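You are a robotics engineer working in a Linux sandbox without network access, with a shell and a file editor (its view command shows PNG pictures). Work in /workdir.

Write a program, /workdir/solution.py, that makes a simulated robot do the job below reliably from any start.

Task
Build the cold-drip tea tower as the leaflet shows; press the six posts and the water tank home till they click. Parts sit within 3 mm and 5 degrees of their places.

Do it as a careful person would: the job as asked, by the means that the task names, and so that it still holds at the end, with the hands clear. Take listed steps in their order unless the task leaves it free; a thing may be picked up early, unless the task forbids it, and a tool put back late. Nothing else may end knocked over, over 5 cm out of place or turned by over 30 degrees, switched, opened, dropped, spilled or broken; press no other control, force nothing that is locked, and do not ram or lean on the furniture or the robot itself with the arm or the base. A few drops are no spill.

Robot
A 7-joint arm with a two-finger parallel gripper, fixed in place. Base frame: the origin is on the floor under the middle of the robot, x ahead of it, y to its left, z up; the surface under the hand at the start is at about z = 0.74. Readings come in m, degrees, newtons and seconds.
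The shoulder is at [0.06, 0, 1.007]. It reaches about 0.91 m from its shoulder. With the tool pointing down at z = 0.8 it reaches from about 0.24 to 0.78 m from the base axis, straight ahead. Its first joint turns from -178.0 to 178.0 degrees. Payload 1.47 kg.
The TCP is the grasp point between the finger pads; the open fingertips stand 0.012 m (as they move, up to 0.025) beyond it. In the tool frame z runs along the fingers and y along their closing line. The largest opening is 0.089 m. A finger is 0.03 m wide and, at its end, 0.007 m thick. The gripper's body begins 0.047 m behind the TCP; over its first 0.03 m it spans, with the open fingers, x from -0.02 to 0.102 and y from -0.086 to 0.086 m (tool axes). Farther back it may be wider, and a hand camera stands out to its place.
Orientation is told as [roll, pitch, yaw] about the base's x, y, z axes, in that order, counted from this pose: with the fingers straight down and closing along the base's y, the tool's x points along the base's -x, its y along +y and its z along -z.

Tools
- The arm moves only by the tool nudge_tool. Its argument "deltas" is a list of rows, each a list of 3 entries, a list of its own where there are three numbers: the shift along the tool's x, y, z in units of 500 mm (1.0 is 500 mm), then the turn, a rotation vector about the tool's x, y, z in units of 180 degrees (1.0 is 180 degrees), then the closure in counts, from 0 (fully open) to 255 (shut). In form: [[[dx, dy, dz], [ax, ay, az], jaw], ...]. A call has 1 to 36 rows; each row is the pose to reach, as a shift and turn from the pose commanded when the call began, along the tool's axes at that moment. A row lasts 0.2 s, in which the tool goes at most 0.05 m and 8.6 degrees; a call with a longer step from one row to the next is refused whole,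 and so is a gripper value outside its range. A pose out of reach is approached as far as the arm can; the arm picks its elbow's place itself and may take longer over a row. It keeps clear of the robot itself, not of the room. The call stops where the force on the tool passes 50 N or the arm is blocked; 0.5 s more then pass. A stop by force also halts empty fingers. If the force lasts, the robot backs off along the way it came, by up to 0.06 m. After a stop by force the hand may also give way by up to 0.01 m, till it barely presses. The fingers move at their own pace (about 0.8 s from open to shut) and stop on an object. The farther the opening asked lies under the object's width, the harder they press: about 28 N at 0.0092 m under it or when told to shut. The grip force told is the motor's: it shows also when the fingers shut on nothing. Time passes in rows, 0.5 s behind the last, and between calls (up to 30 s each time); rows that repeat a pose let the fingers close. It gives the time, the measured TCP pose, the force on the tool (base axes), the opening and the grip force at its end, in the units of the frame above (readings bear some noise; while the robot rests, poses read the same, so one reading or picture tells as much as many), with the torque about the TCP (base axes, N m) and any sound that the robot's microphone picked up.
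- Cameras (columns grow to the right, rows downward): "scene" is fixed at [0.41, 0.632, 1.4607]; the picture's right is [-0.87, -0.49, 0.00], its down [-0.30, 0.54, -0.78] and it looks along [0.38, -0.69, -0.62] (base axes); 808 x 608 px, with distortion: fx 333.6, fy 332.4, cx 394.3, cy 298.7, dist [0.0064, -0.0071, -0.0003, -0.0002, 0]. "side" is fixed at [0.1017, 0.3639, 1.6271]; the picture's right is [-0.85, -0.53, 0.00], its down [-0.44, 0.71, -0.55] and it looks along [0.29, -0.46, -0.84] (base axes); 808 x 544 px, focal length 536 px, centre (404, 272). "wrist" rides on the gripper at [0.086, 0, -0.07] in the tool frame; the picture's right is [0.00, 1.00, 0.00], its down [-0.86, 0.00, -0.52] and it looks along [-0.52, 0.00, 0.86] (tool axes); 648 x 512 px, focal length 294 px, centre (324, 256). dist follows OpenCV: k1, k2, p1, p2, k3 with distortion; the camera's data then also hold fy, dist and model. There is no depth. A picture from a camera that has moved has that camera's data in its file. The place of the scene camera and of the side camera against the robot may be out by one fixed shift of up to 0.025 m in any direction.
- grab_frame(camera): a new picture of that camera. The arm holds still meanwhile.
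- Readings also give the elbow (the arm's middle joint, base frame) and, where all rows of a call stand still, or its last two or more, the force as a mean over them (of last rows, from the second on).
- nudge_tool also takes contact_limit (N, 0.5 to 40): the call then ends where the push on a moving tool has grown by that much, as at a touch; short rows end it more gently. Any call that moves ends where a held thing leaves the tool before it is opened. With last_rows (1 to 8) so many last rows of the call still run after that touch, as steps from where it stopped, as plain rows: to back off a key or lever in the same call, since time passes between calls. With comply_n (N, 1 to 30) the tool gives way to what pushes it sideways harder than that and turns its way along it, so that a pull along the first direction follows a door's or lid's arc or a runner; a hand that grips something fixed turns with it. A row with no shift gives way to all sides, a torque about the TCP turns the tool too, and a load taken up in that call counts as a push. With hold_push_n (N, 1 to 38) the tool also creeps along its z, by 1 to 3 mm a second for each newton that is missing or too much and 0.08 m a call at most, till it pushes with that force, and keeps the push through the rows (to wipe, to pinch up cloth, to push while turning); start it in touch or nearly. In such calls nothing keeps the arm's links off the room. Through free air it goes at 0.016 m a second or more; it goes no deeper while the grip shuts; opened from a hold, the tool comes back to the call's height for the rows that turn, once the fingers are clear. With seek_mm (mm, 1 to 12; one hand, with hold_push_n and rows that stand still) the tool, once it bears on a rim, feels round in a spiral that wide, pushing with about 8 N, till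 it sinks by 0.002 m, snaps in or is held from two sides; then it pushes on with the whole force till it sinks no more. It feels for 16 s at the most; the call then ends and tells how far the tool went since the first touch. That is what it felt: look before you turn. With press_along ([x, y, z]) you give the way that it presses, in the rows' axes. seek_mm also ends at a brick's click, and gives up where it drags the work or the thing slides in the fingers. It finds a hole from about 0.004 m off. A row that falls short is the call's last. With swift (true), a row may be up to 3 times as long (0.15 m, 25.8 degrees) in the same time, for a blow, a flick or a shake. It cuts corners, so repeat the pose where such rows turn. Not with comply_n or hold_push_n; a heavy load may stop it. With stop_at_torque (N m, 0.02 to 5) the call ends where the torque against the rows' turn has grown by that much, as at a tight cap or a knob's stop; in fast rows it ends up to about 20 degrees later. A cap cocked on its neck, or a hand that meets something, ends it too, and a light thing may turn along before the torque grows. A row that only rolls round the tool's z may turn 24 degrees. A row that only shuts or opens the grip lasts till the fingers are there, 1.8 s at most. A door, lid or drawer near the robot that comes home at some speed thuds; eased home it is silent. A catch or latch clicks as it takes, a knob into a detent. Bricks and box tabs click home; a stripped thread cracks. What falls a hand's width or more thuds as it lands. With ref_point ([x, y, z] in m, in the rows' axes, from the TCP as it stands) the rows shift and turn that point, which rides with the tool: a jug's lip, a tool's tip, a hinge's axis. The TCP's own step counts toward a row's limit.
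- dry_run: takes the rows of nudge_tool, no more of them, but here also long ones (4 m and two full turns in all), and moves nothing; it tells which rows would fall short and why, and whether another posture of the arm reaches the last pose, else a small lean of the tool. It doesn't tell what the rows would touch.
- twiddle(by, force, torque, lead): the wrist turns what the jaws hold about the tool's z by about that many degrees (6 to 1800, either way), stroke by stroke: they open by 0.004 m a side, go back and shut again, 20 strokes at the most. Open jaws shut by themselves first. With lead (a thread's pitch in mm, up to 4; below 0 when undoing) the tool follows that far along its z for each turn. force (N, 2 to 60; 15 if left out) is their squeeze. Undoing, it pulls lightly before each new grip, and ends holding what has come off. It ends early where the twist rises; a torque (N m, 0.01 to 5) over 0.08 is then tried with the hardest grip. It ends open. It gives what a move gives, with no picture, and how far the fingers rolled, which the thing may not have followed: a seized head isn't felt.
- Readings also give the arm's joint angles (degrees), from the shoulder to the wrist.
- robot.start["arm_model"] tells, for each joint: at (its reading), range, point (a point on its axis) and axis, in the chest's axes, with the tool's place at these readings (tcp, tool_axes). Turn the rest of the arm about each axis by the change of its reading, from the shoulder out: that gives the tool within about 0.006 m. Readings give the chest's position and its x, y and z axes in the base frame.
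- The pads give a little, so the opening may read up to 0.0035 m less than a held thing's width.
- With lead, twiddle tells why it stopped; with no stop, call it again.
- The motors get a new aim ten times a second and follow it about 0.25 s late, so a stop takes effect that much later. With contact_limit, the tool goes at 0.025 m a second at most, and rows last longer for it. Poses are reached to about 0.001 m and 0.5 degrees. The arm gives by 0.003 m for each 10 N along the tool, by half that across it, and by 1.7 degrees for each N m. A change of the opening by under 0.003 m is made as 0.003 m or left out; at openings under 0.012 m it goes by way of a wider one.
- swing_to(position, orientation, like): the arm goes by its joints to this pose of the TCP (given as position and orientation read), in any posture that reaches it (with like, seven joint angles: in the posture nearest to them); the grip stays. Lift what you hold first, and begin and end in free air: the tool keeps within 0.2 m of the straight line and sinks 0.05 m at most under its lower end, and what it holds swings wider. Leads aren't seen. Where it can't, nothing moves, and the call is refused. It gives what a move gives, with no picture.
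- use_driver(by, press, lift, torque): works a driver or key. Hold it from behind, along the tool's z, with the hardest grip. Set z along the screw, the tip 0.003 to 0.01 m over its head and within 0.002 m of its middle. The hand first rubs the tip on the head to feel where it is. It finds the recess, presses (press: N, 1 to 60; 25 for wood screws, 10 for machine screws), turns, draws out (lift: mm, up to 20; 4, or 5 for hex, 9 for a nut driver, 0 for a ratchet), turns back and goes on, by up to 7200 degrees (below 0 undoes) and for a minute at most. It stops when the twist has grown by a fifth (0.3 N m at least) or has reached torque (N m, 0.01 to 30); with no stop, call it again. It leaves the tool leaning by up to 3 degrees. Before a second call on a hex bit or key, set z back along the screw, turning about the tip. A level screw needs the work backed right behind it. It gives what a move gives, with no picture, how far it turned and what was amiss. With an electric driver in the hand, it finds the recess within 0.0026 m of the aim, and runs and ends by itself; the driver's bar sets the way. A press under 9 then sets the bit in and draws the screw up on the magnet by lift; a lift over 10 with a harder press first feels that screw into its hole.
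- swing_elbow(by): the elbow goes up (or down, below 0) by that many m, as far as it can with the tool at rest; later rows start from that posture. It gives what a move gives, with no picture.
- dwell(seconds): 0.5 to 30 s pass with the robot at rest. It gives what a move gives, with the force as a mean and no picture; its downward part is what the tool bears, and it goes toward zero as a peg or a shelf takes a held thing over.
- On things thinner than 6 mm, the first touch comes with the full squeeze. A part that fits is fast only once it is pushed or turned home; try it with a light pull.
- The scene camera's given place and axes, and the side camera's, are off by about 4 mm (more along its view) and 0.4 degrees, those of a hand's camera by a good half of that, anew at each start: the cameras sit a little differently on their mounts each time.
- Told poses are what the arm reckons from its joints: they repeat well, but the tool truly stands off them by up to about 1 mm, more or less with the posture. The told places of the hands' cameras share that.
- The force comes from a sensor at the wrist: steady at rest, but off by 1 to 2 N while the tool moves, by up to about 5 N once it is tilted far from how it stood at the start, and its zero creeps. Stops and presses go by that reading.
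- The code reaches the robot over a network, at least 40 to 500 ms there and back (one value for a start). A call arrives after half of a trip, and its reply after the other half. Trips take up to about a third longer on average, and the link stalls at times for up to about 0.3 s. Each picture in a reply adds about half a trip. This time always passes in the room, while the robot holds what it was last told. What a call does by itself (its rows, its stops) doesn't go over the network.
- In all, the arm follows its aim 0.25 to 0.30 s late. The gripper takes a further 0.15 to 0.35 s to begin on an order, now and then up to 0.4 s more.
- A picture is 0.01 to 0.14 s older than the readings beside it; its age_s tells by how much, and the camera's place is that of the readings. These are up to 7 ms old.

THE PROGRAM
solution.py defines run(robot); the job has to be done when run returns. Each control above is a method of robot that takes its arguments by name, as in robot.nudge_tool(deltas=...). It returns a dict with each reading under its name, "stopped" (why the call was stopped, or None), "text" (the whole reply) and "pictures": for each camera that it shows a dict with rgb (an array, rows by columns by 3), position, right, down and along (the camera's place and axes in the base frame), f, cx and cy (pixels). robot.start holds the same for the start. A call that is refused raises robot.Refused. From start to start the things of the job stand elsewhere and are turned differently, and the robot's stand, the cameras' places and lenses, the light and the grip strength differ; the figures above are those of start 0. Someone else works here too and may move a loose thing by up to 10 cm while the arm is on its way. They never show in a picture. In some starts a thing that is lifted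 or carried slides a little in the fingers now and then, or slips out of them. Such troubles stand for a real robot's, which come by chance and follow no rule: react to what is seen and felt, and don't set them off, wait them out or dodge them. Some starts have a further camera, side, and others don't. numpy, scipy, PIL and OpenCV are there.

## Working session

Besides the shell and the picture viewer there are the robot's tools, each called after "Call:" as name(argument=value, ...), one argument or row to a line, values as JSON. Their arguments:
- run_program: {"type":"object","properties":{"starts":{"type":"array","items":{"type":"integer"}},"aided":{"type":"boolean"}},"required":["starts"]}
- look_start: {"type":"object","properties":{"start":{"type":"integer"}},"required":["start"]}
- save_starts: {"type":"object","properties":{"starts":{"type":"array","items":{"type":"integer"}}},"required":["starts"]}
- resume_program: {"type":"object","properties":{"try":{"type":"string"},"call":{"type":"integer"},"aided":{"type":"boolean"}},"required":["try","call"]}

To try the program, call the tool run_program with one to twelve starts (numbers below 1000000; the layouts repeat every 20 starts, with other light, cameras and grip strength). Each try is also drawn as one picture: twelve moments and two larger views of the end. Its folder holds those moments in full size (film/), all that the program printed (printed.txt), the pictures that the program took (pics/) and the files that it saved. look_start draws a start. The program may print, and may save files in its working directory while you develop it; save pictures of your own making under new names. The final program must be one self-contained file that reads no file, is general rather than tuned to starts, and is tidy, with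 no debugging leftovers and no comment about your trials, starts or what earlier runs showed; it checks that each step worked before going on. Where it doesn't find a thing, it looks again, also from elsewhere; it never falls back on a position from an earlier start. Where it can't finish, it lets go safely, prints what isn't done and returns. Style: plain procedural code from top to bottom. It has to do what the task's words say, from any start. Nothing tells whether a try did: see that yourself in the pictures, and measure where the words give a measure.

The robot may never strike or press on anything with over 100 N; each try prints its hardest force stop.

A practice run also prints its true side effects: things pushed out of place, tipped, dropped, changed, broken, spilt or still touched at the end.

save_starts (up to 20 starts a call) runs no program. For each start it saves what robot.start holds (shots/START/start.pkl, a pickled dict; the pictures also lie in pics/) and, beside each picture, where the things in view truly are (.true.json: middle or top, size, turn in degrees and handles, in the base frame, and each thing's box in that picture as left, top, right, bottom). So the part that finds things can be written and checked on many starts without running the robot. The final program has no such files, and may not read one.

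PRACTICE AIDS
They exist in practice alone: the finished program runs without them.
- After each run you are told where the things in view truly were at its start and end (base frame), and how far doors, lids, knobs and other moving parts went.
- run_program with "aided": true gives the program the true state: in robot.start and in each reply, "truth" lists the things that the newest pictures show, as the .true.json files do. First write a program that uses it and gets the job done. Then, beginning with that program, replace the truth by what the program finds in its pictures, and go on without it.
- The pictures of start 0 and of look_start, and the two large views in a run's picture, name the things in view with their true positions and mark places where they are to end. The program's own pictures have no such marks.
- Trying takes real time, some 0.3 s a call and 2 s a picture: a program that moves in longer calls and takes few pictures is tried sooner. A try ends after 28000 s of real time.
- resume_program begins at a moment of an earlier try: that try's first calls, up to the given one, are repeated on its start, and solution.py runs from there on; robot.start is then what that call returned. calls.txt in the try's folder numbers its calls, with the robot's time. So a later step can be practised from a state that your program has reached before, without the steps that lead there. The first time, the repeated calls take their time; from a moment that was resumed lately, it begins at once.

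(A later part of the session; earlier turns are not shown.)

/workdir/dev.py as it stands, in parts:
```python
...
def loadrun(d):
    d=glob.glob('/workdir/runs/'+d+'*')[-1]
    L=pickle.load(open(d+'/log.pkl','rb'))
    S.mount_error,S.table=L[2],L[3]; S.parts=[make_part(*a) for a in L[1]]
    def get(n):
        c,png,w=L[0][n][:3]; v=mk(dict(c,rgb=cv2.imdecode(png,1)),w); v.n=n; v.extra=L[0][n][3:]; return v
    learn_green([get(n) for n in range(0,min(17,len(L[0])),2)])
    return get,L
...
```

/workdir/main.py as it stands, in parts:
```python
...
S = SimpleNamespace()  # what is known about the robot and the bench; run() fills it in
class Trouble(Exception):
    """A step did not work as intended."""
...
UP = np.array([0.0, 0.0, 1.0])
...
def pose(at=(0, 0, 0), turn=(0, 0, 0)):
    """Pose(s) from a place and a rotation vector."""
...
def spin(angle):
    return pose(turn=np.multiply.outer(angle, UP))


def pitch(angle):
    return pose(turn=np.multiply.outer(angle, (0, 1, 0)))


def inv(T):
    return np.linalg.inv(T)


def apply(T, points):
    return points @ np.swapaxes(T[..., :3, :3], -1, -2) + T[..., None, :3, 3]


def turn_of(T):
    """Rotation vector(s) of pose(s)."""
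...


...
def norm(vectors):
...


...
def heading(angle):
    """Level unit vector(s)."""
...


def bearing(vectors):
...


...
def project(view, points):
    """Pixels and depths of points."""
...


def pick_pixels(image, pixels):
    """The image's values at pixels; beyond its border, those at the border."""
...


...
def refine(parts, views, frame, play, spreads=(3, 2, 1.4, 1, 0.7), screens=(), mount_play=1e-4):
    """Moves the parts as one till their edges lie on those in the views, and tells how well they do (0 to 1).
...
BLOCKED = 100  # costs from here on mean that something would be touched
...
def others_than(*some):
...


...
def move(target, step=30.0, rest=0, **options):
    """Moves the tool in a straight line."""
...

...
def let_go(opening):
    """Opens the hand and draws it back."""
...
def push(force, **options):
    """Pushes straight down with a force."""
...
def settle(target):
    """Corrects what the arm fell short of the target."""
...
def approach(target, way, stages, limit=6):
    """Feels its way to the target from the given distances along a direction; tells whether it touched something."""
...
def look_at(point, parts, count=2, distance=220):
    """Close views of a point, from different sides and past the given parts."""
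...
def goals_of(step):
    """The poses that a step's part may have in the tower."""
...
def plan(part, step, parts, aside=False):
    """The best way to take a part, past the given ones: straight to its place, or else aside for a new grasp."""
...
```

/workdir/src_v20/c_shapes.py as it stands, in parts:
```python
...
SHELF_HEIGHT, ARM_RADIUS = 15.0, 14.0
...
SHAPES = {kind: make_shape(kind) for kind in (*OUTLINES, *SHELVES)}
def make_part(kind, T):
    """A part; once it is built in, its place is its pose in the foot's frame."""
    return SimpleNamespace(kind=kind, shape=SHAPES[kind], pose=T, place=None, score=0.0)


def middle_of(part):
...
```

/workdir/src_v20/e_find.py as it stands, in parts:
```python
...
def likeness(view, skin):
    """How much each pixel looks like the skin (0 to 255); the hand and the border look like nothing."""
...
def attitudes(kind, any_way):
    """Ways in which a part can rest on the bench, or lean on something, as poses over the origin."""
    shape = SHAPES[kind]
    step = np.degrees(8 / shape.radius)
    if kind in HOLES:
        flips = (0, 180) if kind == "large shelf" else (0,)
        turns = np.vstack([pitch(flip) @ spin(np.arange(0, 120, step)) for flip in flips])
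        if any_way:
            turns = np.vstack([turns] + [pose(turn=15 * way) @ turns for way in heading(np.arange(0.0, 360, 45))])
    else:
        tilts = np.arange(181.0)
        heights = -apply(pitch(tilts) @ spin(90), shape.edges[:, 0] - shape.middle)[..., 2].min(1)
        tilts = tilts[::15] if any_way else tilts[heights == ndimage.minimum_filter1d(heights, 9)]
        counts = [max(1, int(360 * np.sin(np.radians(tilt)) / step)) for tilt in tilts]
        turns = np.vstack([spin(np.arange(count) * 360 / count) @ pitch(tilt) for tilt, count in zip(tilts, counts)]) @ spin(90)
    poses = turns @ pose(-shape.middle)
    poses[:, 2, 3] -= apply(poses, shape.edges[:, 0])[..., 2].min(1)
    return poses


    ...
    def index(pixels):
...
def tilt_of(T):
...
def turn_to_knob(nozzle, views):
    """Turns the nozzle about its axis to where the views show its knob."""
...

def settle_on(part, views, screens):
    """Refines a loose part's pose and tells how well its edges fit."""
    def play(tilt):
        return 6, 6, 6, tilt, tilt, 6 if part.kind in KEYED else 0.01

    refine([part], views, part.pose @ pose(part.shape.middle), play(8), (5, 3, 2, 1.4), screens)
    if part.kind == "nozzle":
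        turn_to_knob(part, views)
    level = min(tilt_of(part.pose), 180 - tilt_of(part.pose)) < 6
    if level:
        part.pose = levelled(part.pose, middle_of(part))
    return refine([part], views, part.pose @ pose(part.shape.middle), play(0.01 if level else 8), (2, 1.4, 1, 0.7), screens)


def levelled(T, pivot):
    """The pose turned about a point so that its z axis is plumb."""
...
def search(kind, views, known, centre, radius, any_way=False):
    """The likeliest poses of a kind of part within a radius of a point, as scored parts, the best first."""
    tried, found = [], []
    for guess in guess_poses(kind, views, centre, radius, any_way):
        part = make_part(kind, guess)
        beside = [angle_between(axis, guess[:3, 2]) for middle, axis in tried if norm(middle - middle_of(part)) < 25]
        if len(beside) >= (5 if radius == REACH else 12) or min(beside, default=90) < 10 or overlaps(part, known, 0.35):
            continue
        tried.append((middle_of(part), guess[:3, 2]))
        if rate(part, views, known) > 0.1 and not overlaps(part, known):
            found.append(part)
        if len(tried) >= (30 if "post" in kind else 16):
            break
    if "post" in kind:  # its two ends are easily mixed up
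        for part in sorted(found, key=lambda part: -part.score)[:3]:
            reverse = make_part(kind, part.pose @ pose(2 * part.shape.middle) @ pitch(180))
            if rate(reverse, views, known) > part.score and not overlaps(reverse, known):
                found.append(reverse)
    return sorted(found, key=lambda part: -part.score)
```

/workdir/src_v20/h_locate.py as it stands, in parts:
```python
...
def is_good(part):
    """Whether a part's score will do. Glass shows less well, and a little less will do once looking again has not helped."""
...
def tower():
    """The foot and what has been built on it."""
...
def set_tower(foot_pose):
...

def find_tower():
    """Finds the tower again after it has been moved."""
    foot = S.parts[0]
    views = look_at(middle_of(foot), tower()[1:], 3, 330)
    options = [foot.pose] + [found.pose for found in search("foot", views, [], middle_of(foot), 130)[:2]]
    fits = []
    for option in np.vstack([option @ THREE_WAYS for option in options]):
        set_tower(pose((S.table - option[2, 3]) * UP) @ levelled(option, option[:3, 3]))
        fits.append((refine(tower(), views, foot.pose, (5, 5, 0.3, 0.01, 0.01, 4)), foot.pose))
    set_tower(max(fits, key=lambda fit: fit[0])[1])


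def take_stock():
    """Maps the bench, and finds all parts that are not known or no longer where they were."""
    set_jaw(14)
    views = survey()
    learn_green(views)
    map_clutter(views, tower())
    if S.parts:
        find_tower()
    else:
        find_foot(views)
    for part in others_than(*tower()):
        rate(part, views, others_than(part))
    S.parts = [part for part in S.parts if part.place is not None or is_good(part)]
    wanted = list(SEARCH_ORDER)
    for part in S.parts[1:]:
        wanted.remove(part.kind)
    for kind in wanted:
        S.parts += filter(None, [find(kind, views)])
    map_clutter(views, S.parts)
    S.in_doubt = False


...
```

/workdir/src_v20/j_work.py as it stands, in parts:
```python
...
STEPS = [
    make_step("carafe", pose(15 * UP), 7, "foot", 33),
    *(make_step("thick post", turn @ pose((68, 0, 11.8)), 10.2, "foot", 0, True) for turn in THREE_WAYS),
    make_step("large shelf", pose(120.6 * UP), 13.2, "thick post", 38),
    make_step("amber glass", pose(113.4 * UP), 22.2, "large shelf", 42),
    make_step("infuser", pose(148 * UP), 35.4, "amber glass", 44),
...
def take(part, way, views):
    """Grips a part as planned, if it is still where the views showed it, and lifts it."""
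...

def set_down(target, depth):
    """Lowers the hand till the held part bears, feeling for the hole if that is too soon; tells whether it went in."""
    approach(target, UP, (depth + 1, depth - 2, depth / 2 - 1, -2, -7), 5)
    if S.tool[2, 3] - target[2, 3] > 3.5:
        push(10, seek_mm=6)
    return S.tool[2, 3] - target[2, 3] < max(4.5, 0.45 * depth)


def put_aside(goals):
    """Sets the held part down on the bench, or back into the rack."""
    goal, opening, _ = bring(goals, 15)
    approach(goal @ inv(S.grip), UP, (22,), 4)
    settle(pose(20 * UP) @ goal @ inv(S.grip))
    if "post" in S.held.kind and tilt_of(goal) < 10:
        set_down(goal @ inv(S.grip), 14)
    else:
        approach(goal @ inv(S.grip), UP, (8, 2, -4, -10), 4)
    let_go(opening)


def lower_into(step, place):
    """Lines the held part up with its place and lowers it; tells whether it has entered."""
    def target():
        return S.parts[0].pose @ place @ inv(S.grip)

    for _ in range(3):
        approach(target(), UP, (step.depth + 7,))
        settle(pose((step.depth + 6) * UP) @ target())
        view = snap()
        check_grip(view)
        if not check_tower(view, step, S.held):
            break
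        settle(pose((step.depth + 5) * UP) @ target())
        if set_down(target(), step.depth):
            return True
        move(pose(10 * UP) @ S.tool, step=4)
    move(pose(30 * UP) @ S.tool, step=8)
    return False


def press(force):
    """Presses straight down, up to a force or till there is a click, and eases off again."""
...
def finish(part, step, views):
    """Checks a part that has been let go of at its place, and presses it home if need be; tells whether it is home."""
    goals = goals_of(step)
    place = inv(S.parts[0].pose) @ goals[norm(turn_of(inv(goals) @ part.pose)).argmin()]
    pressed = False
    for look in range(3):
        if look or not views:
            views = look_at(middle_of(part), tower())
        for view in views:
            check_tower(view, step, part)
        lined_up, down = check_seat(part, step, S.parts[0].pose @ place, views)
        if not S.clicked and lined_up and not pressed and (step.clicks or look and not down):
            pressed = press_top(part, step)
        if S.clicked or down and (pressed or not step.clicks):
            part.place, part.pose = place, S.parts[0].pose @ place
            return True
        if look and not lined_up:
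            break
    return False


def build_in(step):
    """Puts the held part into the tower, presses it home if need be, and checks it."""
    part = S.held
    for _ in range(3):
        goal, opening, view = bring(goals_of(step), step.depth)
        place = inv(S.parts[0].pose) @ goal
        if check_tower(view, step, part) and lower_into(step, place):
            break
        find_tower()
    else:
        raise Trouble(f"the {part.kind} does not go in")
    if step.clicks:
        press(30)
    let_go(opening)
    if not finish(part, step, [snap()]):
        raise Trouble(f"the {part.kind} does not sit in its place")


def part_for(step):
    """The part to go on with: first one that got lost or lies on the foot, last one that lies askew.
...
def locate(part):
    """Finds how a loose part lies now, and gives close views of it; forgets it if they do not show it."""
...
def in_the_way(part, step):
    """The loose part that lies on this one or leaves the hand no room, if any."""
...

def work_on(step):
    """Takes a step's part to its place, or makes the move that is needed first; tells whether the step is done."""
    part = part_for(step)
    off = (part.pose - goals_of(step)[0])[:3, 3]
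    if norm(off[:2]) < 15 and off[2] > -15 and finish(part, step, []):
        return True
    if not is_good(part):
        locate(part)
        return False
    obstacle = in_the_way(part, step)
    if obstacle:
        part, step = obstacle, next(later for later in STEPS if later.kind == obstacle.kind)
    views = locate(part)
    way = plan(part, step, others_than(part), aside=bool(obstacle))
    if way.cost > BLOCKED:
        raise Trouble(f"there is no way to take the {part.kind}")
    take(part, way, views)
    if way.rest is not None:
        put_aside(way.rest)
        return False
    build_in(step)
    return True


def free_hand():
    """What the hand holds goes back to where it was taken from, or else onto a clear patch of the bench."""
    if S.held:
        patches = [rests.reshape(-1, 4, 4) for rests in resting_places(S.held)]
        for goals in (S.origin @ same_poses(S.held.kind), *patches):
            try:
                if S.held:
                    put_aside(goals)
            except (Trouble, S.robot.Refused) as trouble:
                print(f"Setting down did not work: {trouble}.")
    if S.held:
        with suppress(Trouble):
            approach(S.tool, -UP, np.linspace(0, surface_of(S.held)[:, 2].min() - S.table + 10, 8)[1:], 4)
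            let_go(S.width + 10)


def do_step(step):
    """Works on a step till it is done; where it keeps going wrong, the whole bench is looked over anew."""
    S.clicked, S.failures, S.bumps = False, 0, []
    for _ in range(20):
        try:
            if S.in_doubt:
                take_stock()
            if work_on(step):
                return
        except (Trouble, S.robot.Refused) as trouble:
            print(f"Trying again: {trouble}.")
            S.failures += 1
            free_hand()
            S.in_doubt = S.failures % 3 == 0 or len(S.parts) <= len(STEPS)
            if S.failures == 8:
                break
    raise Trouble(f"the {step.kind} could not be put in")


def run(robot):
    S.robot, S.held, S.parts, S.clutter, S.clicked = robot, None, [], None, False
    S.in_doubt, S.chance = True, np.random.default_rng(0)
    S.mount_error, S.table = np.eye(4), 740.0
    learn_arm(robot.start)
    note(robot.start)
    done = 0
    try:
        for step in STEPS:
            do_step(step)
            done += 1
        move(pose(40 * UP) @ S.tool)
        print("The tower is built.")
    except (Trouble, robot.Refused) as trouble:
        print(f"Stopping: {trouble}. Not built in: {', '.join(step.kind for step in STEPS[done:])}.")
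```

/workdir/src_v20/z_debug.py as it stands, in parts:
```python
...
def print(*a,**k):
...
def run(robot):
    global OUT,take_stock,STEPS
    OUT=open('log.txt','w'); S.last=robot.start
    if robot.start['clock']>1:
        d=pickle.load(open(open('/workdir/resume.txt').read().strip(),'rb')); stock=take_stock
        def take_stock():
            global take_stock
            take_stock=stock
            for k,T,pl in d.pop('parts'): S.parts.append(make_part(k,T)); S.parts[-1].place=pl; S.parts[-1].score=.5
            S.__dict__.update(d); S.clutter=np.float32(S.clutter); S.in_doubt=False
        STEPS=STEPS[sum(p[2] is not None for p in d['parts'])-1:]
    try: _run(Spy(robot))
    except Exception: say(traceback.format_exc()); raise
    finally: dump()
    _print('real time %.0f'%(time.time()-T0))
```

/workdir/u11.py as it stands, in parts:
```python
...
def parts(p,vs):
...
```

View /workdir/v/m.png

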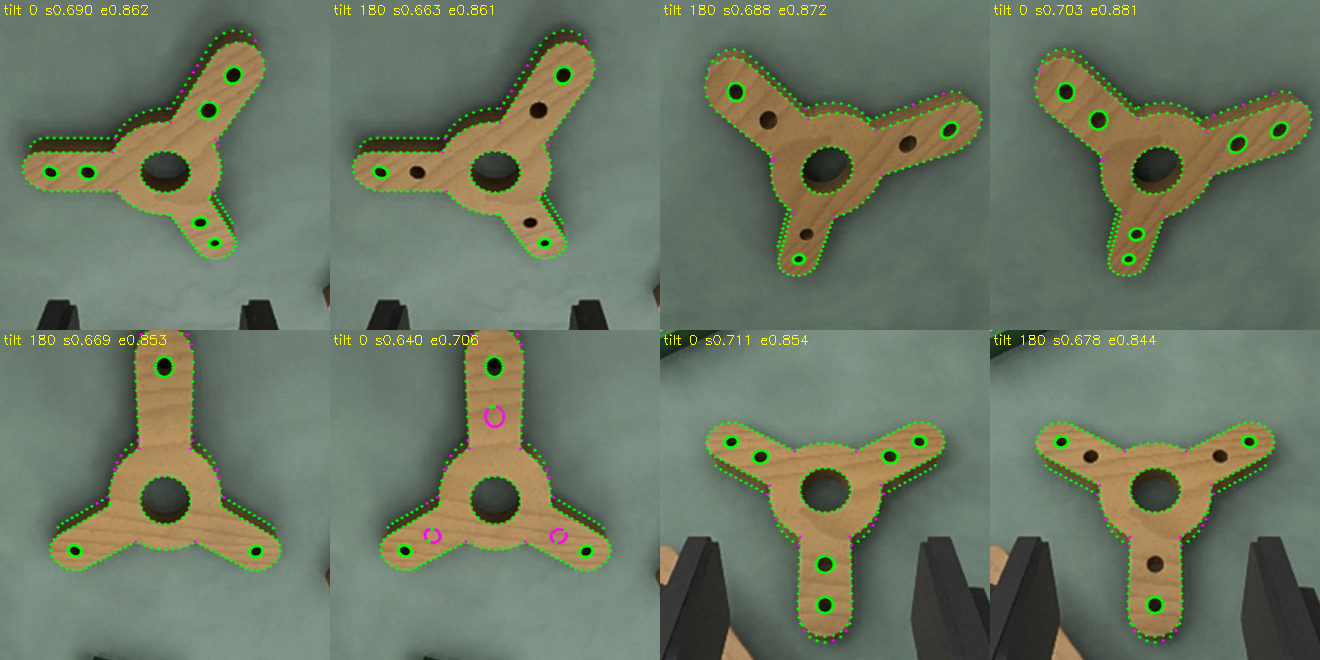

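```bash
cd /workdir; python - <<'E'
def sub(p,old,new):
    s=open(p).read(); assert s.count(old)==1,(p,old,s.count(old)); open(p,'w').write(s.replace(old,new))
def between(p,a,b,new):
    s=open(p).read(); i=s.index(a); j=s.index(b,i); open(p,'w').write(s[:i]+new+s[j:])
# shelf faces
p='src/e_find.py'
sub(p,'''        flips = (0, 180) if kind == "large shelf" else (0,)
        turns = np.vstack([pitch(flip) @ spin(np.arange(0, 120, step)) for flip in flips])
''','''        turns = spin(np.arange(0, 120, step))
''')
sub(p,'''def settle_on(part, views, screens):''','''def turned_over(part):
    return part.pose @ pose(2 * part.shape.middle, (180, 0, 0))


def turn_to_holes(large_shelf, views):
    """Turns the large shelf over where the views say so: its inner holes show on the top face only."""
    upright = tilt_of(large_shelf.pose) < 90
    spots = apply(large_shelf.pose, 46 * heading(np.array([0, 120, 240])) + upright * SHELF_HEIGHT * UP)
    wood = np.mean([pick_pixels(likeness(view, "oak"), project(view, spots)[0]) for view in views]) > 128
    if wood == upright:
        large_shelf.pose = turned_over(large_shelf)


def settle_on(part, views, screens):''')
sub(p,'''        turn_to_knob(part, views)
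''','''        turn_to_knob(part, views)
    if part.kind == "large shelf":
        turn_to_holes(part, views)
''')
sub(p,'make_part(kind, part.pose @ pose(2 * part.shape.middle) @ pitch(180))','make_part(kind, turned_over(part))')
# parts know their step
p='src/c_shapes.py'
sub(p,'''    """A part; once it is built in, its place is its pose in the foot's frame."""
    return SimpleNamespace(kind=kind, shape=SHAPES[kind], pose=T, place=None, score=0.0)''','''    """A part; once it is built in, its place is its pose in the foot's frame, and its step the one that put it there."""
    return SimpleNamespace(kind=kind, shape=SHAPES[kind], pose=T, place=None, step=None, score=0.0)''')
p='src/h_locate.py'
between(p,'def find_tower():','def take_stock():','''def fit_tower(views, starts, spreads):
    """Fits the tower to the views from the best of some poses of the foot, the first if they are alike; tells how well."""
    foot, fits = S.parts[0], []
    for start in starts:
        set_tower(pose((S.table - start[2, 3]) * UP) @ levelled(start, start[:3, 3]))
        fits.append((refine(tower(), views, foot.pose, (5, 5, 0.3, 0.01, 0.01, 4), spreads) - 0.02 * bool(fits), foot.pose))
    fit, best = max(fits, key=lambda fit: fit[0])
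    set_tower(best)
    return fit


def find_tower():
    """Finds the tower again after it has been moved; parts that have been knocked off it count as loose again."""
    foot = S.parts[0]
    views = look_at(middle_of(foot), tower()[1:], 3, 330)
    fit_tower(views, [foot.pose] + [found.pose for found in search("foot", views, [], middle_of(foot), 130)[:2]], (3, 2))
    fit_tower(views, foot.pose @ spin(np.arange(0.0, 360, 8)), (4, 2))
    if fit_tower(views, [foot.pose], (3, 2, 1.4, 1, 0.7)) > 0.5:
        for part in tower()[1:]:
            double = make_part(part.kind, part.pose)
            fit = refine([double], views, part.pose, np.repeat([0.7, 0.01], 3), (2, 1.4, 1), others_than(part))
            if 0 < fit < 0.3 and not part.step.clicks:
                part.place, part.step, part.score = None, None, 0.0
                raise Trouble(f"the {part.kind} has come off the tower")


''')
p='src/j_work.py'
between(p,'def set_down(target, depth):','def put_aside(goals):','''def set_down(target, depth):
    """Lowers the hand till the held part bears, feeling for the hole if that is too soon; tells whether it went in.

    A post hops from spot to spot for that: rubbed round, it would drag the tower along.
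    """
    def height():
        return S.tool[2, 3] - target[2, 3]

    hops = 1.6 * heading(bearing(target[:3, 0]) + np.array([0, 180, 60, 240, 120, 300])) if "post" in S.held.kind else []
    for shift in (0 * UP, *hops):
        settle(pose(shift + (depth + 5) * UP) @ target)
        approach(pose(shift) @ target, UP, (depth + 1, depth - 2, depth / 2 - 1, -2, -7), 5)
        if height() > 3.5:
            push(10)
        if height() > max(3.5, depth - 3.5) and not len(hops):
            push(10, seek_mm=5)
        if height() < max(4.5, 0.45 * depth):
            return True
        move(pose((depth + 5 - height()) * UP) @ S.tool, step=4)
    return False


''')
sub(p,'''    if "post" in S.held.kind and tilt_of(goal) < 10:
        set_down(goal @ inv(S.grip), 14)
    else:
        approach(goal @ inv(S.grip), UP, (8, 2, -4, -10), 4)
''','''    if "post" not in S.held.kind or tilt_of(goal) > 10:
        approach(goal @ inv(S.grip), UP, (8, 2, -4, -10), 4)
    elif not set_down(goal @ inv(S.grip), 14):
        raise Trouble("the post does not go back into the rack")
''')
sub(p,'''        settle(pose((step.depth + 5) * UP) @ target())
        if set_down(target(), step.depth):
            return True
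        move(pose(10 * UP) @ S.tool, step=4)
''','''        if set_down(target(), step.depth):
            return True
''')
sub(p,'''            part.place, part.pose = place, S.parts[0].pose @ place
            return True
''','''            part.place, part.step, part.pose = place, step, S.parts[0].pose @ place
            if not lined_up:
                move(pose(40 * UP) @ S.tool, step=10)
                find_tower()
            return True
''')
sub(p,'''        press(30)
    let_go(opening)''','''        press(20 if "post" in part.kind else 30)  # any more, and it would slide in the fingers
    let_go(opening)''')
between(p,'def do_step(step):','def run(robot):','''def steps_left():
    return [step for step in STEPS if not any(part.step is step for part in S.parts)]


def do_step(step):
    """Works on a step while it is the next one; where it keeps going wrong, the whole bench is looked over anew."""
    S.clicked, S.failures, S.bumps = False, 0, []
    for _ in range(20):
        try:
            if S.in_doubt:
                take_stock()
            work_on(step)
        except (Trouble, S.robot.Refused) as trouble:
            print(f"Trying again: {trouble}.")
            S.failures += 1
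            free_hand()
            S.in_doubt = S.failures % 3 == 0 or len(S.parts) <= len(STEPS)
        if not any(first is step for first in steps_left()[:1]):
            return
        if S.failures == 8:
            break
    raise Trouble(f"the {step.kind} could not be put in")


''')
between(p,'def work_on(step):','def free_hand():','''def work_on(step):
    """Takes a step's part to its place, or makes the move that is needed first."""
    part = part_for(step)
    off = (part.pose - goals_of(step)[0])[:3, 3]
    if norm(off[:2]) < 15 and off[2] > -15 and finish(part, step, []):
        return
    if not is_good(part):
        locate(part)
        return
    obstacle = in_the_way(part, step)
    if obstacle:
        part, step = obstacle, next(later for later in STEPS if later.kind == obstacle.kind)
    views = locate(part)
    way = plan(part, step, others_than(part), aside=bool(obstacle))
    if way.cost > BLOCKED:
        raise Trouble(f"there is no way to take the {part.kind}")
    take(part, way, views)
    if way.rest is None:
        build_in(step)
    else:
        put_aside(way.rest)


''')
s=open(p).read(); i=s.index('    done = 0\n')
open(p,'w').write(s[:i]+'''    try:
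        for _ in range(len(STEPS) + 6):
            do_step(steps_left()[0])
            if not steps_left():
                move(pose(40 * UP) @ S.tool)
                break
    except (Trouble, robot.Refused) as trouble:
        print(f"Stopping: {trouble}.")
    missing = ", ".join(step.kind for step in steps_left())
    print(f"Not built in: {missing}." if missing else "The tower is built.")
''')
p='src/z_debug.py'
sub(p,'''        STEPS=STEPS[sum(p[2] is not None for p in d['parts'])-1:]
''','''        built=sum(p[2] is not None for p in d['parts'])-1; left=steps_left
        def steps_left(): return left() if S.parts else STEPS[built:]
''')
sub(p,"global OUT,take_stock,STEPS","global OUT,take_stock,steps_left")
sub(p,'''            S.__dict__.update(d);''','''            for p in tower()[1:]: p.step=min((s for s in STEPS if s.kind==p.kind),key=lambda s:norm(s.place[:3,3]-p.place[:3,3]))
            S.__dict__.update(d);''')
E
export OMP_NUM_THREADS=1 OPENBLAS_NUM_THREADS=1; cat > u22.py <<'E'
import dev
from dev import *
get,L=loadrun('020_start72')
for ns in ((61,62),(64,65),(68,69),(72,73),tuple(range(17))):
    vs=[get(n) for n in ns]
    ps=[make_part(k,T) for k,T,pl in L[0][max(ns[-1]+1,40)][3]]; p=[x for x in ps if x.kind=='large shelf'][0]; S.parts=ps; oth=others_than(p)
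    f=search(p.kind,vs,oth,middle_of(p)+(20,30,0),130)
    print(ns[0],['%.2f/%.0f'%(x.score,tilt_of(x.pose)) for x in f[:4]])
def tw(run,ns,at):
    get,L=loadrun(run); vs=[get(n) for n in ns]; S.parts=[]
    for k,T,pl in L[0][at][3]:
        S.parts.append(make_part(k,T)); S.parts[-1].place=pl
    for p in tower()[1:]: p.step=min((s for s in STEPS if s.kind==p.kind),key=lambda s:norm(s.place[:3,3]-p.place[:3,3]))
    dev.look_at=lambda *a:vs; t=time.time(); b=S.parts[0].pose
    try: find_tower()
    except Trouble as e: print(e)
    print(run,ns,'%.0fs'%(time.time()-t),S.parts[0].pose[:3,3],turn_of(S.parts[0].pose),turn_of(inv(b)@S.parts[0].pose),fit_tower(vs,[S.parts[0].pose],(1,.7)))
tw('020_start93',(115,116,117),115)
tw('020_start93',(119,120,121),119)
tw('020_start93',(124,125,126),124)
tw('019_start84',(231,232,233),231)
E
python u22.py
```

```text
61 ['0.69/0', '0.21/0', '0.19/0', '0.18/0']
64 ['0.69/0', '0.22/0', '0.20/0', '0.19/0']
68 ['0.70/180', '0.20/0', '0.17/0', '0.16/0']
72 ['0.71/0', '0.24/0', '0.19/0', '0.17/0']
0 ['0.69/0', '0.29/0', '0.27/0', '0.21/0']
020_start93 (115, 116, 117) 9s [583.36 419.53 739.63] [-0.   -0.   40.69] [ -0.    -0.   -70.52] 0.18527066494743444
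the dish has come off the tower
020_start93 (119, 120, 121) 10s [586.98 405.88 739.62] [  0.02   0.   -94.36] [   0.02   -0.   -135.54] 0.5089897585170557
020_start93 (124, 125, 126) 10s [587.09 405.66 739.4 ] [  0.    -0.01 145.59] [  -0.01    0.01 -137.71] 0.47804444041667793
019_start84 (231, 232, 233) 12s [480.73 325.9  739.91] [-0.01  0.01 40.19] [ 0.   -0.    0.02] 0.6257678181949691
```

```bash
cd /workdir; python - <<'E'
def between(p,a,b,new):
    s=open(p).read(); i=s.index(a); j=s.index(b,i); open(p,'w').write(s[:i]+new+s[j:])
p='src/h_locate.py'
between(p,'def find_tower():','def take_stock():','''def find_tower():
    """Finds the tower again after it has been moved; a part that has been knocked off it counts as loose again."""
    foot = S.parts[0]
    for _ in range(3):
        views = look_at(middle_of(foot), tower()[1:], 3, 330)
        fit_tower(views, [foot.pose] + [found.pose for found in search("foot", views, [], middle_of(foot), 130)[:2]], (3, 2))
        fit_tower(views, foot.pose @ spin(np.arange(0.0, 360, 8)), (4, 2))
        if fit_tower(views, [foot.pose], (3, 2, 1.4, 1)) > 0.42:
            break
    else:
        raise Trouble("the tower cannot be made out")
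    for part in tower()[1:]:
        fit = refine([make_part(part.kind, part.pose)], views, part.pose, np.repeat([0.7, 0.01], 3), (2, 1), others_than(part))
        if 0 < fit < 0.3 and not part.step.clicks:
            part.place, part.step, part.score = None, None, 0.0
            raise Trouble(f"the {part.kind} has come off the tower")


''')
E
export OMP_NUM_THREADS=1 OPENBLAS_NUM_THREADS=1; python u22.py | tail -8; sh build.sh src/z_debug.py
```

```text
0 ['0.69/0', '0.29/0', '0.27/0', '0.21/0']
the dish has come off the tower
020_start93 (115, 116, 117) 19s [586.72 406.19 738.86] [ 0.01 -0.01 25.35] [  0.    -0.02 -85.87] 0.4765134289977286
the dish has come off the tower
020_start93 (119, 120, 121) 9s [586.99 405.88 739.61] [  0.02   0.   -94.35] [   0.02   -0.   -135.52] 0.5088603075718952
the dish has come off the tower
020_start93 (124, 125, 126) 9s [587.07 405.66 739.44] [  0.    -0.01 145.61] [  -0.01    0.01 -137.69] 0.48474181727891447
019_start84 (231, 232, 233) 12s [480.74 325.91 739.91] [-0.01  0.   40.19] [ 0.01 -0.01  0.02] 0.6257594652269037
```

Call:
run_program(
  starts=[93,106,108,109,115,116],
  aided=true,
)

```text
start 93: the program ran to its end; ended at 2439 s after 1517 calls; force stops 0; side effects: drip post1 on the floor; picture: runs/021_start93/film.png
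truly, at the start (base frame, m): tower foot middle [0.473, 0.449, 0.751], turned 141.0 degrees; small carafe middle [0.223, 0.395, 0.779], turned 20.0 degrees; large oak shelf middle [0.254, 0.591, 0.747], turned 28.0 degrees; amber brewing glass middle [0.743, 0.332, 0.775], turned 119.0 degrees; steel infuser middle [0.766, 0.065, 0.763], turned 145.0 degrees; drip dish middle [0.679, 0.134, 0.748], turned -80.0 degrees; small oak shelf middle [0.464, 0.141, 0.747], turned 138.0 degrees; drip nozzle middle [0.823, 0.368, 0.761], turned 136.0 degrees; tank lid middle [0.315, 0.268, 0.753], turned 178.0 degrees; thick post middle [0.093, 0.534, 0.808], turned -36.0 degrees; thick post middle [0.135, 0.504, 0.808], turned -36.0 degrees; thick post middle [0.177, 0.473, 0.808], turned -36.0 degrees; thin post middle [0.06, 0.489, 0.8], turned -36.0 degrees; thin post middle [0.102, 0.459, 0.8], turned -36.0 degrees; thin post middle [0.144, 0.428, 0.8], turned -36.0 degrees; water tank middle [0.616, 0.23, 0.769], turned -149.0 degrees
truly, at the end (base frame, m): tower foot middle [0.473, 0.449, 0.751], turned 141.0 degrees; small carafe middle [0.473, 0.449, 0.794], turned 42.0 degrees; large oak shelf middle [0.466, 0.465, 0.868], turned 21.0 degrees; amber brewing glass middle [0.473, 0.449, 0.888], turned 95.0 degrees; steel infuser middle [0.472, 0.449, 0.911], turned 152.0 degrees; drip dish middle [0.472, 0.449, 0.936], turned -45.0 degrees; small oak shelf middle [0.464, 0.141, 0.747], turned 138.0 degrees; drip nozzle middle [0.823, 0.368, 0.761], turned 136.0 degrees; tank lid middle [0.315, 0.268, 0.753], turned 178.0 degrees; thick post middle [0.448, 0.513, 0.812], turned -61.0 degrees; thick post middle [0.54, 0.439, 0.812], turned -125.0 degrees;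 thick post middle [0.43, 0.396, 0.812], turned -136.0 degrees; thin post middle [-0.187, 0.214, 0.008], turned -11.0 degrees; thin post middle [0.443, 0.413, 0.917], turned -118.0 degrees; thin post middle [0.456, 0.492, 0.917], turned 135.0 degrees; water tank middle [0.616, 0.23, 0.769], turned -149.0 degrees
Trying again: the thin post slipped out of the fingers.
Trying again: the thin post is not in sight.
Trying again: the thin post is not in sight.
Trying again: the thin post is not in sight.
Trying again: the thin post is not in sight.
Trying again: the thin post is not in sight.
Trying again: the thin post is not in sight.
Trying again: the thin post is not in sight.
Stopping: the thin post could not be put in.
Not built in: thin post, small shelf, nozzle, tank, lid.
real time 2534

start 106: the program ran to its end; ended at 1638 s after 876 calls; force stops 0; side effects: none; picture: runs/021_start106/film.png
truly, at the start (base frame, m): tower foot middle [0.417, 0.422, 0.751], turned -53.0 degrees; small carafe middle [0.234, 0.328, 0.779], turned -58.0 degrees; large oak shelf middle [0.321, 0.663, 0.747], turned -127.0 degrees; amber brewing glass middle [0.423, 0.219, 0.775], turned 102.0 degrees; steel infuser middle [0.875, 0.228, 0.763], turned 44.0 degrees; drip dish middle [0.537, 0.086, 0.748], turned 105.0 degrees; small oak shelf middle [0.678, 0.07, 0.747], turned 135.0 degrees; drip nozzle middle [0.774, 0.348, 0.761], turned 39.0 degrees; tank lid middle [0.56, 0.252, 0.753], turned -123.0 degrees; thick post middle [0.119, 0.556, 0.808], turned -32.0 degrees; thick post middle [0.163, 0.529, 0.808], turned -32.0 degrees; thick post middle [0.207, 0.502, 0.808], turned -32.0 degrees; thin post middle [0.089, 0.509, 0.8], turned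 -32.0 degrees; thin post middle [0.134, 0.481, 0.8], turned -32.0 degrees; thin post middle [0.178, 0.454, 0.8], turned -32.0 degrees; water tank middle [0.629, 0.166, 0.769], turned 110.0 degrees
truly, at the end (base frame, m): tower foot middle [0.417, 0.423, 0.751], turned -53.0 degrees; small carafe middle [0.417, 0.423, 0.794], turned -42.0 degrees; large oak shelf middle [0.431, 0.434, 0.868], turned -53.0 degrees; amber brewing glass middle [0.416, 0.424, 0.888], turned 151.0 degrees; steel infuser middle [0.417, 0.424, 0.911], turned 142.0 degrees; drip dish middle [0.417, 0.424, 0.936], turned 141.0 degrees; small oak shelf middle [0.426, 0.431, 0.965], turned -53.0 degrees; drip nozzle middle [0.422, 0.421, 0.972], turned 64.0 degrees; tank lid middle [0.417, 0.424, 1.058], turned -129.0 degrees; thick post middle [0.355, 0.449, 0.812], turned -39.0 degrees; thick post middle [0.426, 0.355, 0.812], turned 6.0 degrees; thick post middle [0.471, 0.464, 0.812], turned -39.0 degrees; thin post middle [0.423, 0.378, 0.917], turned 155.0 degrees; thin post middle [0.375, 0.441, 0.917], turned -25.0 degrees; thin post middle [0.454, 0.451, 0.917], turned -129.0 degrees; water tank middle [0.417, 0.424, 1.016], turned -68.0 degrees
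Trying again: the dish slipped out of the fingers.
The tower is built.
real time 1688

start 108: the program ran to its end; ended at 1240 s after 844 calls; force stops 0; side effects: none; picture: runs/021_start108/film.png
truly, at the start (base frame, m): tower foot middle [0.515, 0.422, 0.751], turned -144.0 degrees; small carafe middle [0.038, 0.463, 0.779], turned -5.0 degrees; large oak shelf middle [0.26, 0.649, 0.747], turned 113.0 degrees; amber brewing glass middle [0.788, 0.055, 0.775], turned -134.0 degrees; steel infuser middle [0.46, 0.089, 0.763], turned -94.0 degrees; drip dish middle [0.711, 0.083, 0.748], turned -30.0 degrees; small oak shelf middle [0.565, 0.179, 0.747], turned 90.0 degrees; drip nozzle middle [0.741, 0.318, 0.761], turned 145.0 degrees; tank lid middle [0.32, 0.327, 0.753], turned 42.0 degrees; thick post middle [0.152, 0.57, 0.808], turned -44.0 degrees; thick post middle [0.189, 0.534, 0.808], turned -44.0 degrees; thick post middle [0.226, 0.498, 0.808], turned -44.0 degrees; thin post middle [0.113, 0.53, 0.8], turned -44.0 degrees; thin post middle [0.15, 0.494, 0.8], turned -44.0 degrees; thin post middle [0.187, 0.458, 0.8], turned -44.0 degrees; water tank middle [0.55, 0.113, 0.769], turned -136.0 degrees
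truly, at the end (base frame, m): tower foot middle [0.515, 0.422, 0.751], turned -144.0 degrees; small carafe middle [0.515, 0.423, 0.794], turned -44.0 degrees; large oak shelf middle [0.498, 0.421, 0.868], turned 96.0 degrees; amber brewing glass middle [0.515, 0.423, 0.888], turned -132.0 degrees; steel infuser middle [0.514, 0.423, 0.911], turned -102.0 degrees; drip dish middle [0.514, 0.423, 0.936], turned -15.0 degrees; small oak shelf middle [0.504, 0.421, 0.965], turned 96.0 degrees; drip nozzle middle [0.512, 0.427, 0.972], turned -143.0 degrees; tank lid middle [0.516, 0.423, 1.058], turned 123.0 degrees; thick post middle [0.543, 0.484, 0.812], turned -38.0 degrees; thick post middle [0.556, 0.367, 0.812], turned -128.0 degrees; thick post middle [0.448, 0.414, 0.812], turned -38.0 degrees; thin post middle [0.47, 0.417, 0.917], turned 7.0 degrees; thin post middle [0.543, 0.385, 0.917], turned -176.0 degrees; thin post middle [0.534, 0.465, 0.917], turned 81.0 degrees; water tank middle [0.516, 0.423, 1.016], turned -80.0 degrees
Trying again: the fingers did not close on the dish.
The tower is built.
real time 1416

start 109: the program ran to its end; ended at 1355 s after 907 calls; force stops 0; side effects: none; picture: runs/021_start109/film.png
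truly, at the start (base frame, m): tower foot middle [0.554, -0.142, 0.751], turned -24.0 degrees; small carafe middle [0.335, -0.008, 0.779], turned -44.0 degrees; large oak shelf middle [0.591, 0.224, 0.747], turned 14.0 degrees; amber brewing glass middle [0.43, -0.582, 0.775], turned 59.0 degrees; steel infuser middle [0.665, -0.601, 0.763], turned -179.0 degrees; drip dish middle [0.411, -0.447, 0.748], turned -34.0 degrees; small oak shelf middle [0.332, -0.269, 0.747], turned -75.0 degrees; drip nozzle middle [0.491, -0.433, 0.761], turned 167.0 degrees; tank lid middle [0.393, -0.093, 0.753], turned 176.0 degrees; thick post middle [0.363, 0.214, 0.808], turned -70.0 degrees; thick post middle [0.381, 0.165, 0.808], turned -70.0 degrees; thick post middle [0.399, 0.116, 0.808], turned -70.0 degrees; thin post middle [0.31, 0.195, 0.8], turned -70.0 degrees; thin post middle [0.328, 0.146, 0.8], turned -70.0 degrees; thin post middle [0.346, 0.097, 0.8], turned -70.0 degrees; water tank middle [0.391, -0.445, 0.786], turned -133.0 degrees
truly, at the end (base frame, m): tower foot middle [0.554, -0.142, 0.751], turned -24.0 degrees; small carafe middle [0.554, -0.143, 0.794], turned -113.0 degrees; large oak shelf middle [0.561, -0.127, 0.868], turned -24.0 degrees; amber brewing glass middle [0.553, -0.143, 0.888], turned 79.0 degrees; steel infuser middle [0.554, -0.144, 0.911], turned -84.0 degrees; drip dish middle [0.553, -0.143, 0.936], turned -28.0 degrees; small oak shelf middle [0.558, -0.131, 0.965], turned -24.0 degrees; drip nozzle middle [0.549, -0.137, 0.972], turned -144.0 degrees; tank lid middle [0.552, -0.142, 1.058], turned 152.0 degrees; thick post middle [0.582, -0.08, 0.812], turned -109.0 degrees; thick post middle [0.594, -0.197, 0.812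], turned -154.0 degrees; thick post middle [0.486, -0.149, 0.812], turned -34.0 degrees; thin post middle [0.508, -0.147, 0.917], turned 70.0 degrees; thin post middle [0.572, -0.101, 0.917], turned -94.0 degrees; thin post middle [0.58, -0.18, 0.917], turned -139.0 degrees; water tank middle [0.552, -0.142, 1.016], turned 84.0 degrees
The tower is built.
real time 1535

start 115: the program ran to its end; ended at 2385 s after 1570 calls; force stops 0; side effects: none; picture: runs/021_start115/film.png
truly, at the start (base frame, m): tower foot middle [0.226, 0.36, 0.751], turned 147.0 degrees; small carafe middle [-0.093, 0.618, 0.779], turned 107.0 degrees; large oak shelf middle [0.279, 0.62, 0.747], turned 146.0 degrees; amber brewing glass middle [0.601, 0.085, 0.775], turned -141.0 degrees; steel infuser middle [0.689, 0.401, 0.763], turned -87.0 degrees; drip dish middle [0.541, -0.008, 0.748], turned -40.0 degrees; small oak shelf middle [0.486, 0.223, 0.747], turned 34.0 degrees; drip nozzle middle [0.463, 0.087, 0.761], turned -44.0 degrees; tank lid middle [0.323, 0.212, 0.753], turned -165.0 degrees; thick post middle [0.047, 0.599, 0.808], turned -44.0 degrees; thick post middle [0.084, 0.563, 0.808], turned -44.0 degrees; thick post middle [0.121, 0.526, 0.808], turned -44.0 degrees; thin post middle [0.008, 0.559, 0.8], turned -44.0 degrees; thin post middle [0.045, 0.523, 0.8], turned -44.0 degrees; thin post middle [0.082, 0.486, 0.8], turned -44.0 degrees; water tank middle [0.407, 0.313, 0.769], turned 144.0 degrees
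truly, at the end (base frame, m): tower foot middle [0.226, 0.36, 0.751], turned 147.0 degrees; small carafe middle [0.226, 0.361, 0.794], turned 134.0 degrees; large oak shelf middle [0.217, 0.345, 0.868], turned 147.0 degrees; amber brewing glass middle [0.227, 0.36, 0.888], turned -99.0 degrees; steel infuser middle [0.227, 0.36, 0.911], turned 15.0 degrees; drip dish middle [0.227, 0.36, 0.936], turned 17.0 degrees; small oak shelf middle [0.222, 0.37, 0.965], turned 27.0 degrees; drip nozzle middle [0.23, 0.354, 0.972], turned 30.0 degrees; tank lid middle [0.323, 0.212, 0.753], turned -165.0 degrees; thick post middle [0.189, 0.303, 0.812], turned -121.0 degrees; thick post middle [0.294, 0.356, 0.812], turned -78.0 degrees; thick post middle [0.195, 0.421, 0.812], turned -78.0 degrees; thin post middle [0.201, 0.321, 0.917], turned -154.0 degrees; thin post middle [0.273, 0.357, 0.917], turned -123.0 degrees; thin post middle [0.206, 0.401, 0.917], turned -48.0 degrees; water tank middle [0.002, 0.97, 0.769], turned 115.0 degrees
Trying again: the tank does not sit in its place.
Trying again: the tank is not in sight.
Trying again: the tank is not in sight.
Trying again: the tank is not in sight.
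Trying again: the tank is not in sight.
Trying again: the tank is not in sight.
Trying again: the tank is not in sight.
Trying again: the tank is not in sight.
Stopping: the tank could not be put in.
Not built in: tank, lid.
real time 2465

start 116: the program ran to its end; ended at 1700 s after 908 calls; force stops 0; side effects: none; picture: runs/021_start116/film.png
truly, at the start (base frame, m): tower foot middle [0.526, -0.093, 0.751], turned -83.0 degrees; small carafe middle [0.294, -0.25, 0.779], turned 175.0 degrees; large oak shelf middle [0.535, 0.154, 0.747], turned -168.0 degrees; amber brewing glass middle [0.45, -0.446, 0.775], turned 175.0 degrees; steel infuser middle [0.748, -0.41, 0.763], turned -66.0 degrees; drip dish middle [0.32, -0.324, 0.748], turned 88.0 degrees; small oak shelf middle [0.443, -0.343, 0.747], turned 169.0 degrees; drip nozzle middle [0.467, -0.244, 0.761], turned -59.0 degrees; tank lid middle [0.359, -0.536, 0.753], turned -40.0 degrees; thick post middle [0.401, 0.279, 0.808], turned -101.0 degrees; thick post middle [0.391, 0.228, 0.808], turned -101.0 degrees; thick post middle [0.381, 0.177, 0.808], turned -101.0 degrees; thin post middle [0.346, 0.29, 0.8], turned -101.0 degrees; thin post middle [0.336, 0.239, 0.8], turned -101.0 degrees; thin post middle [0.326, 0.188, 0.8], turned -101.0 degrees; water tank middle [0.322, -0.378, 0.769], turned -170.0 degrees
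truly, at the end (base frame, m): tower foot middle [0.526, -0.093, 0.751], turned -83.0 degrees; small carafe middle [0.527, -0.093, 0.794], turned -163.0 degrees; large oak shelf middle [0.52, -0.11, 0.868], turned 157.0 degrees; amber brewing glass middle [0.526, -0.094, 0.888], turned -164.0 degrees; steel infuser middle [0.526, -0.095, 0.911], turned -105.0 degrees; drip dish middle [0.525, -0.095, 0.936], turned 111.0 degrees; small oak shelf middle [0.522, -0.105, 0.965], turned 157.0 degrees; drip nozzle middle [0.521, -0.095, 0.972], turned -84.0 degrees; tank lid middle [0.526, -0.095, 1.058], turned -17.0 degrees; thick post middle [0.593, -0.085, 0.812], turned -123.0 degrees; thick post middle [0.485, -0.039, 0.812], turned 132.0 degrees; thick post middle [0.499, -0.156, 0.812], turned 161.0 degrees; thin post middle [0.508, -0.136, 0.917], turned 101.0 degrees; thin post middle [0.499, -0.057, 0.917], turned -47.0 degrees; thin post middle [0.572, -0.088, 0.917], turned -168.0 degrees; water tank middle [0.526, -0.094, 1.016], turned 132.0 degrees
The tower is built.
real time 1788
```

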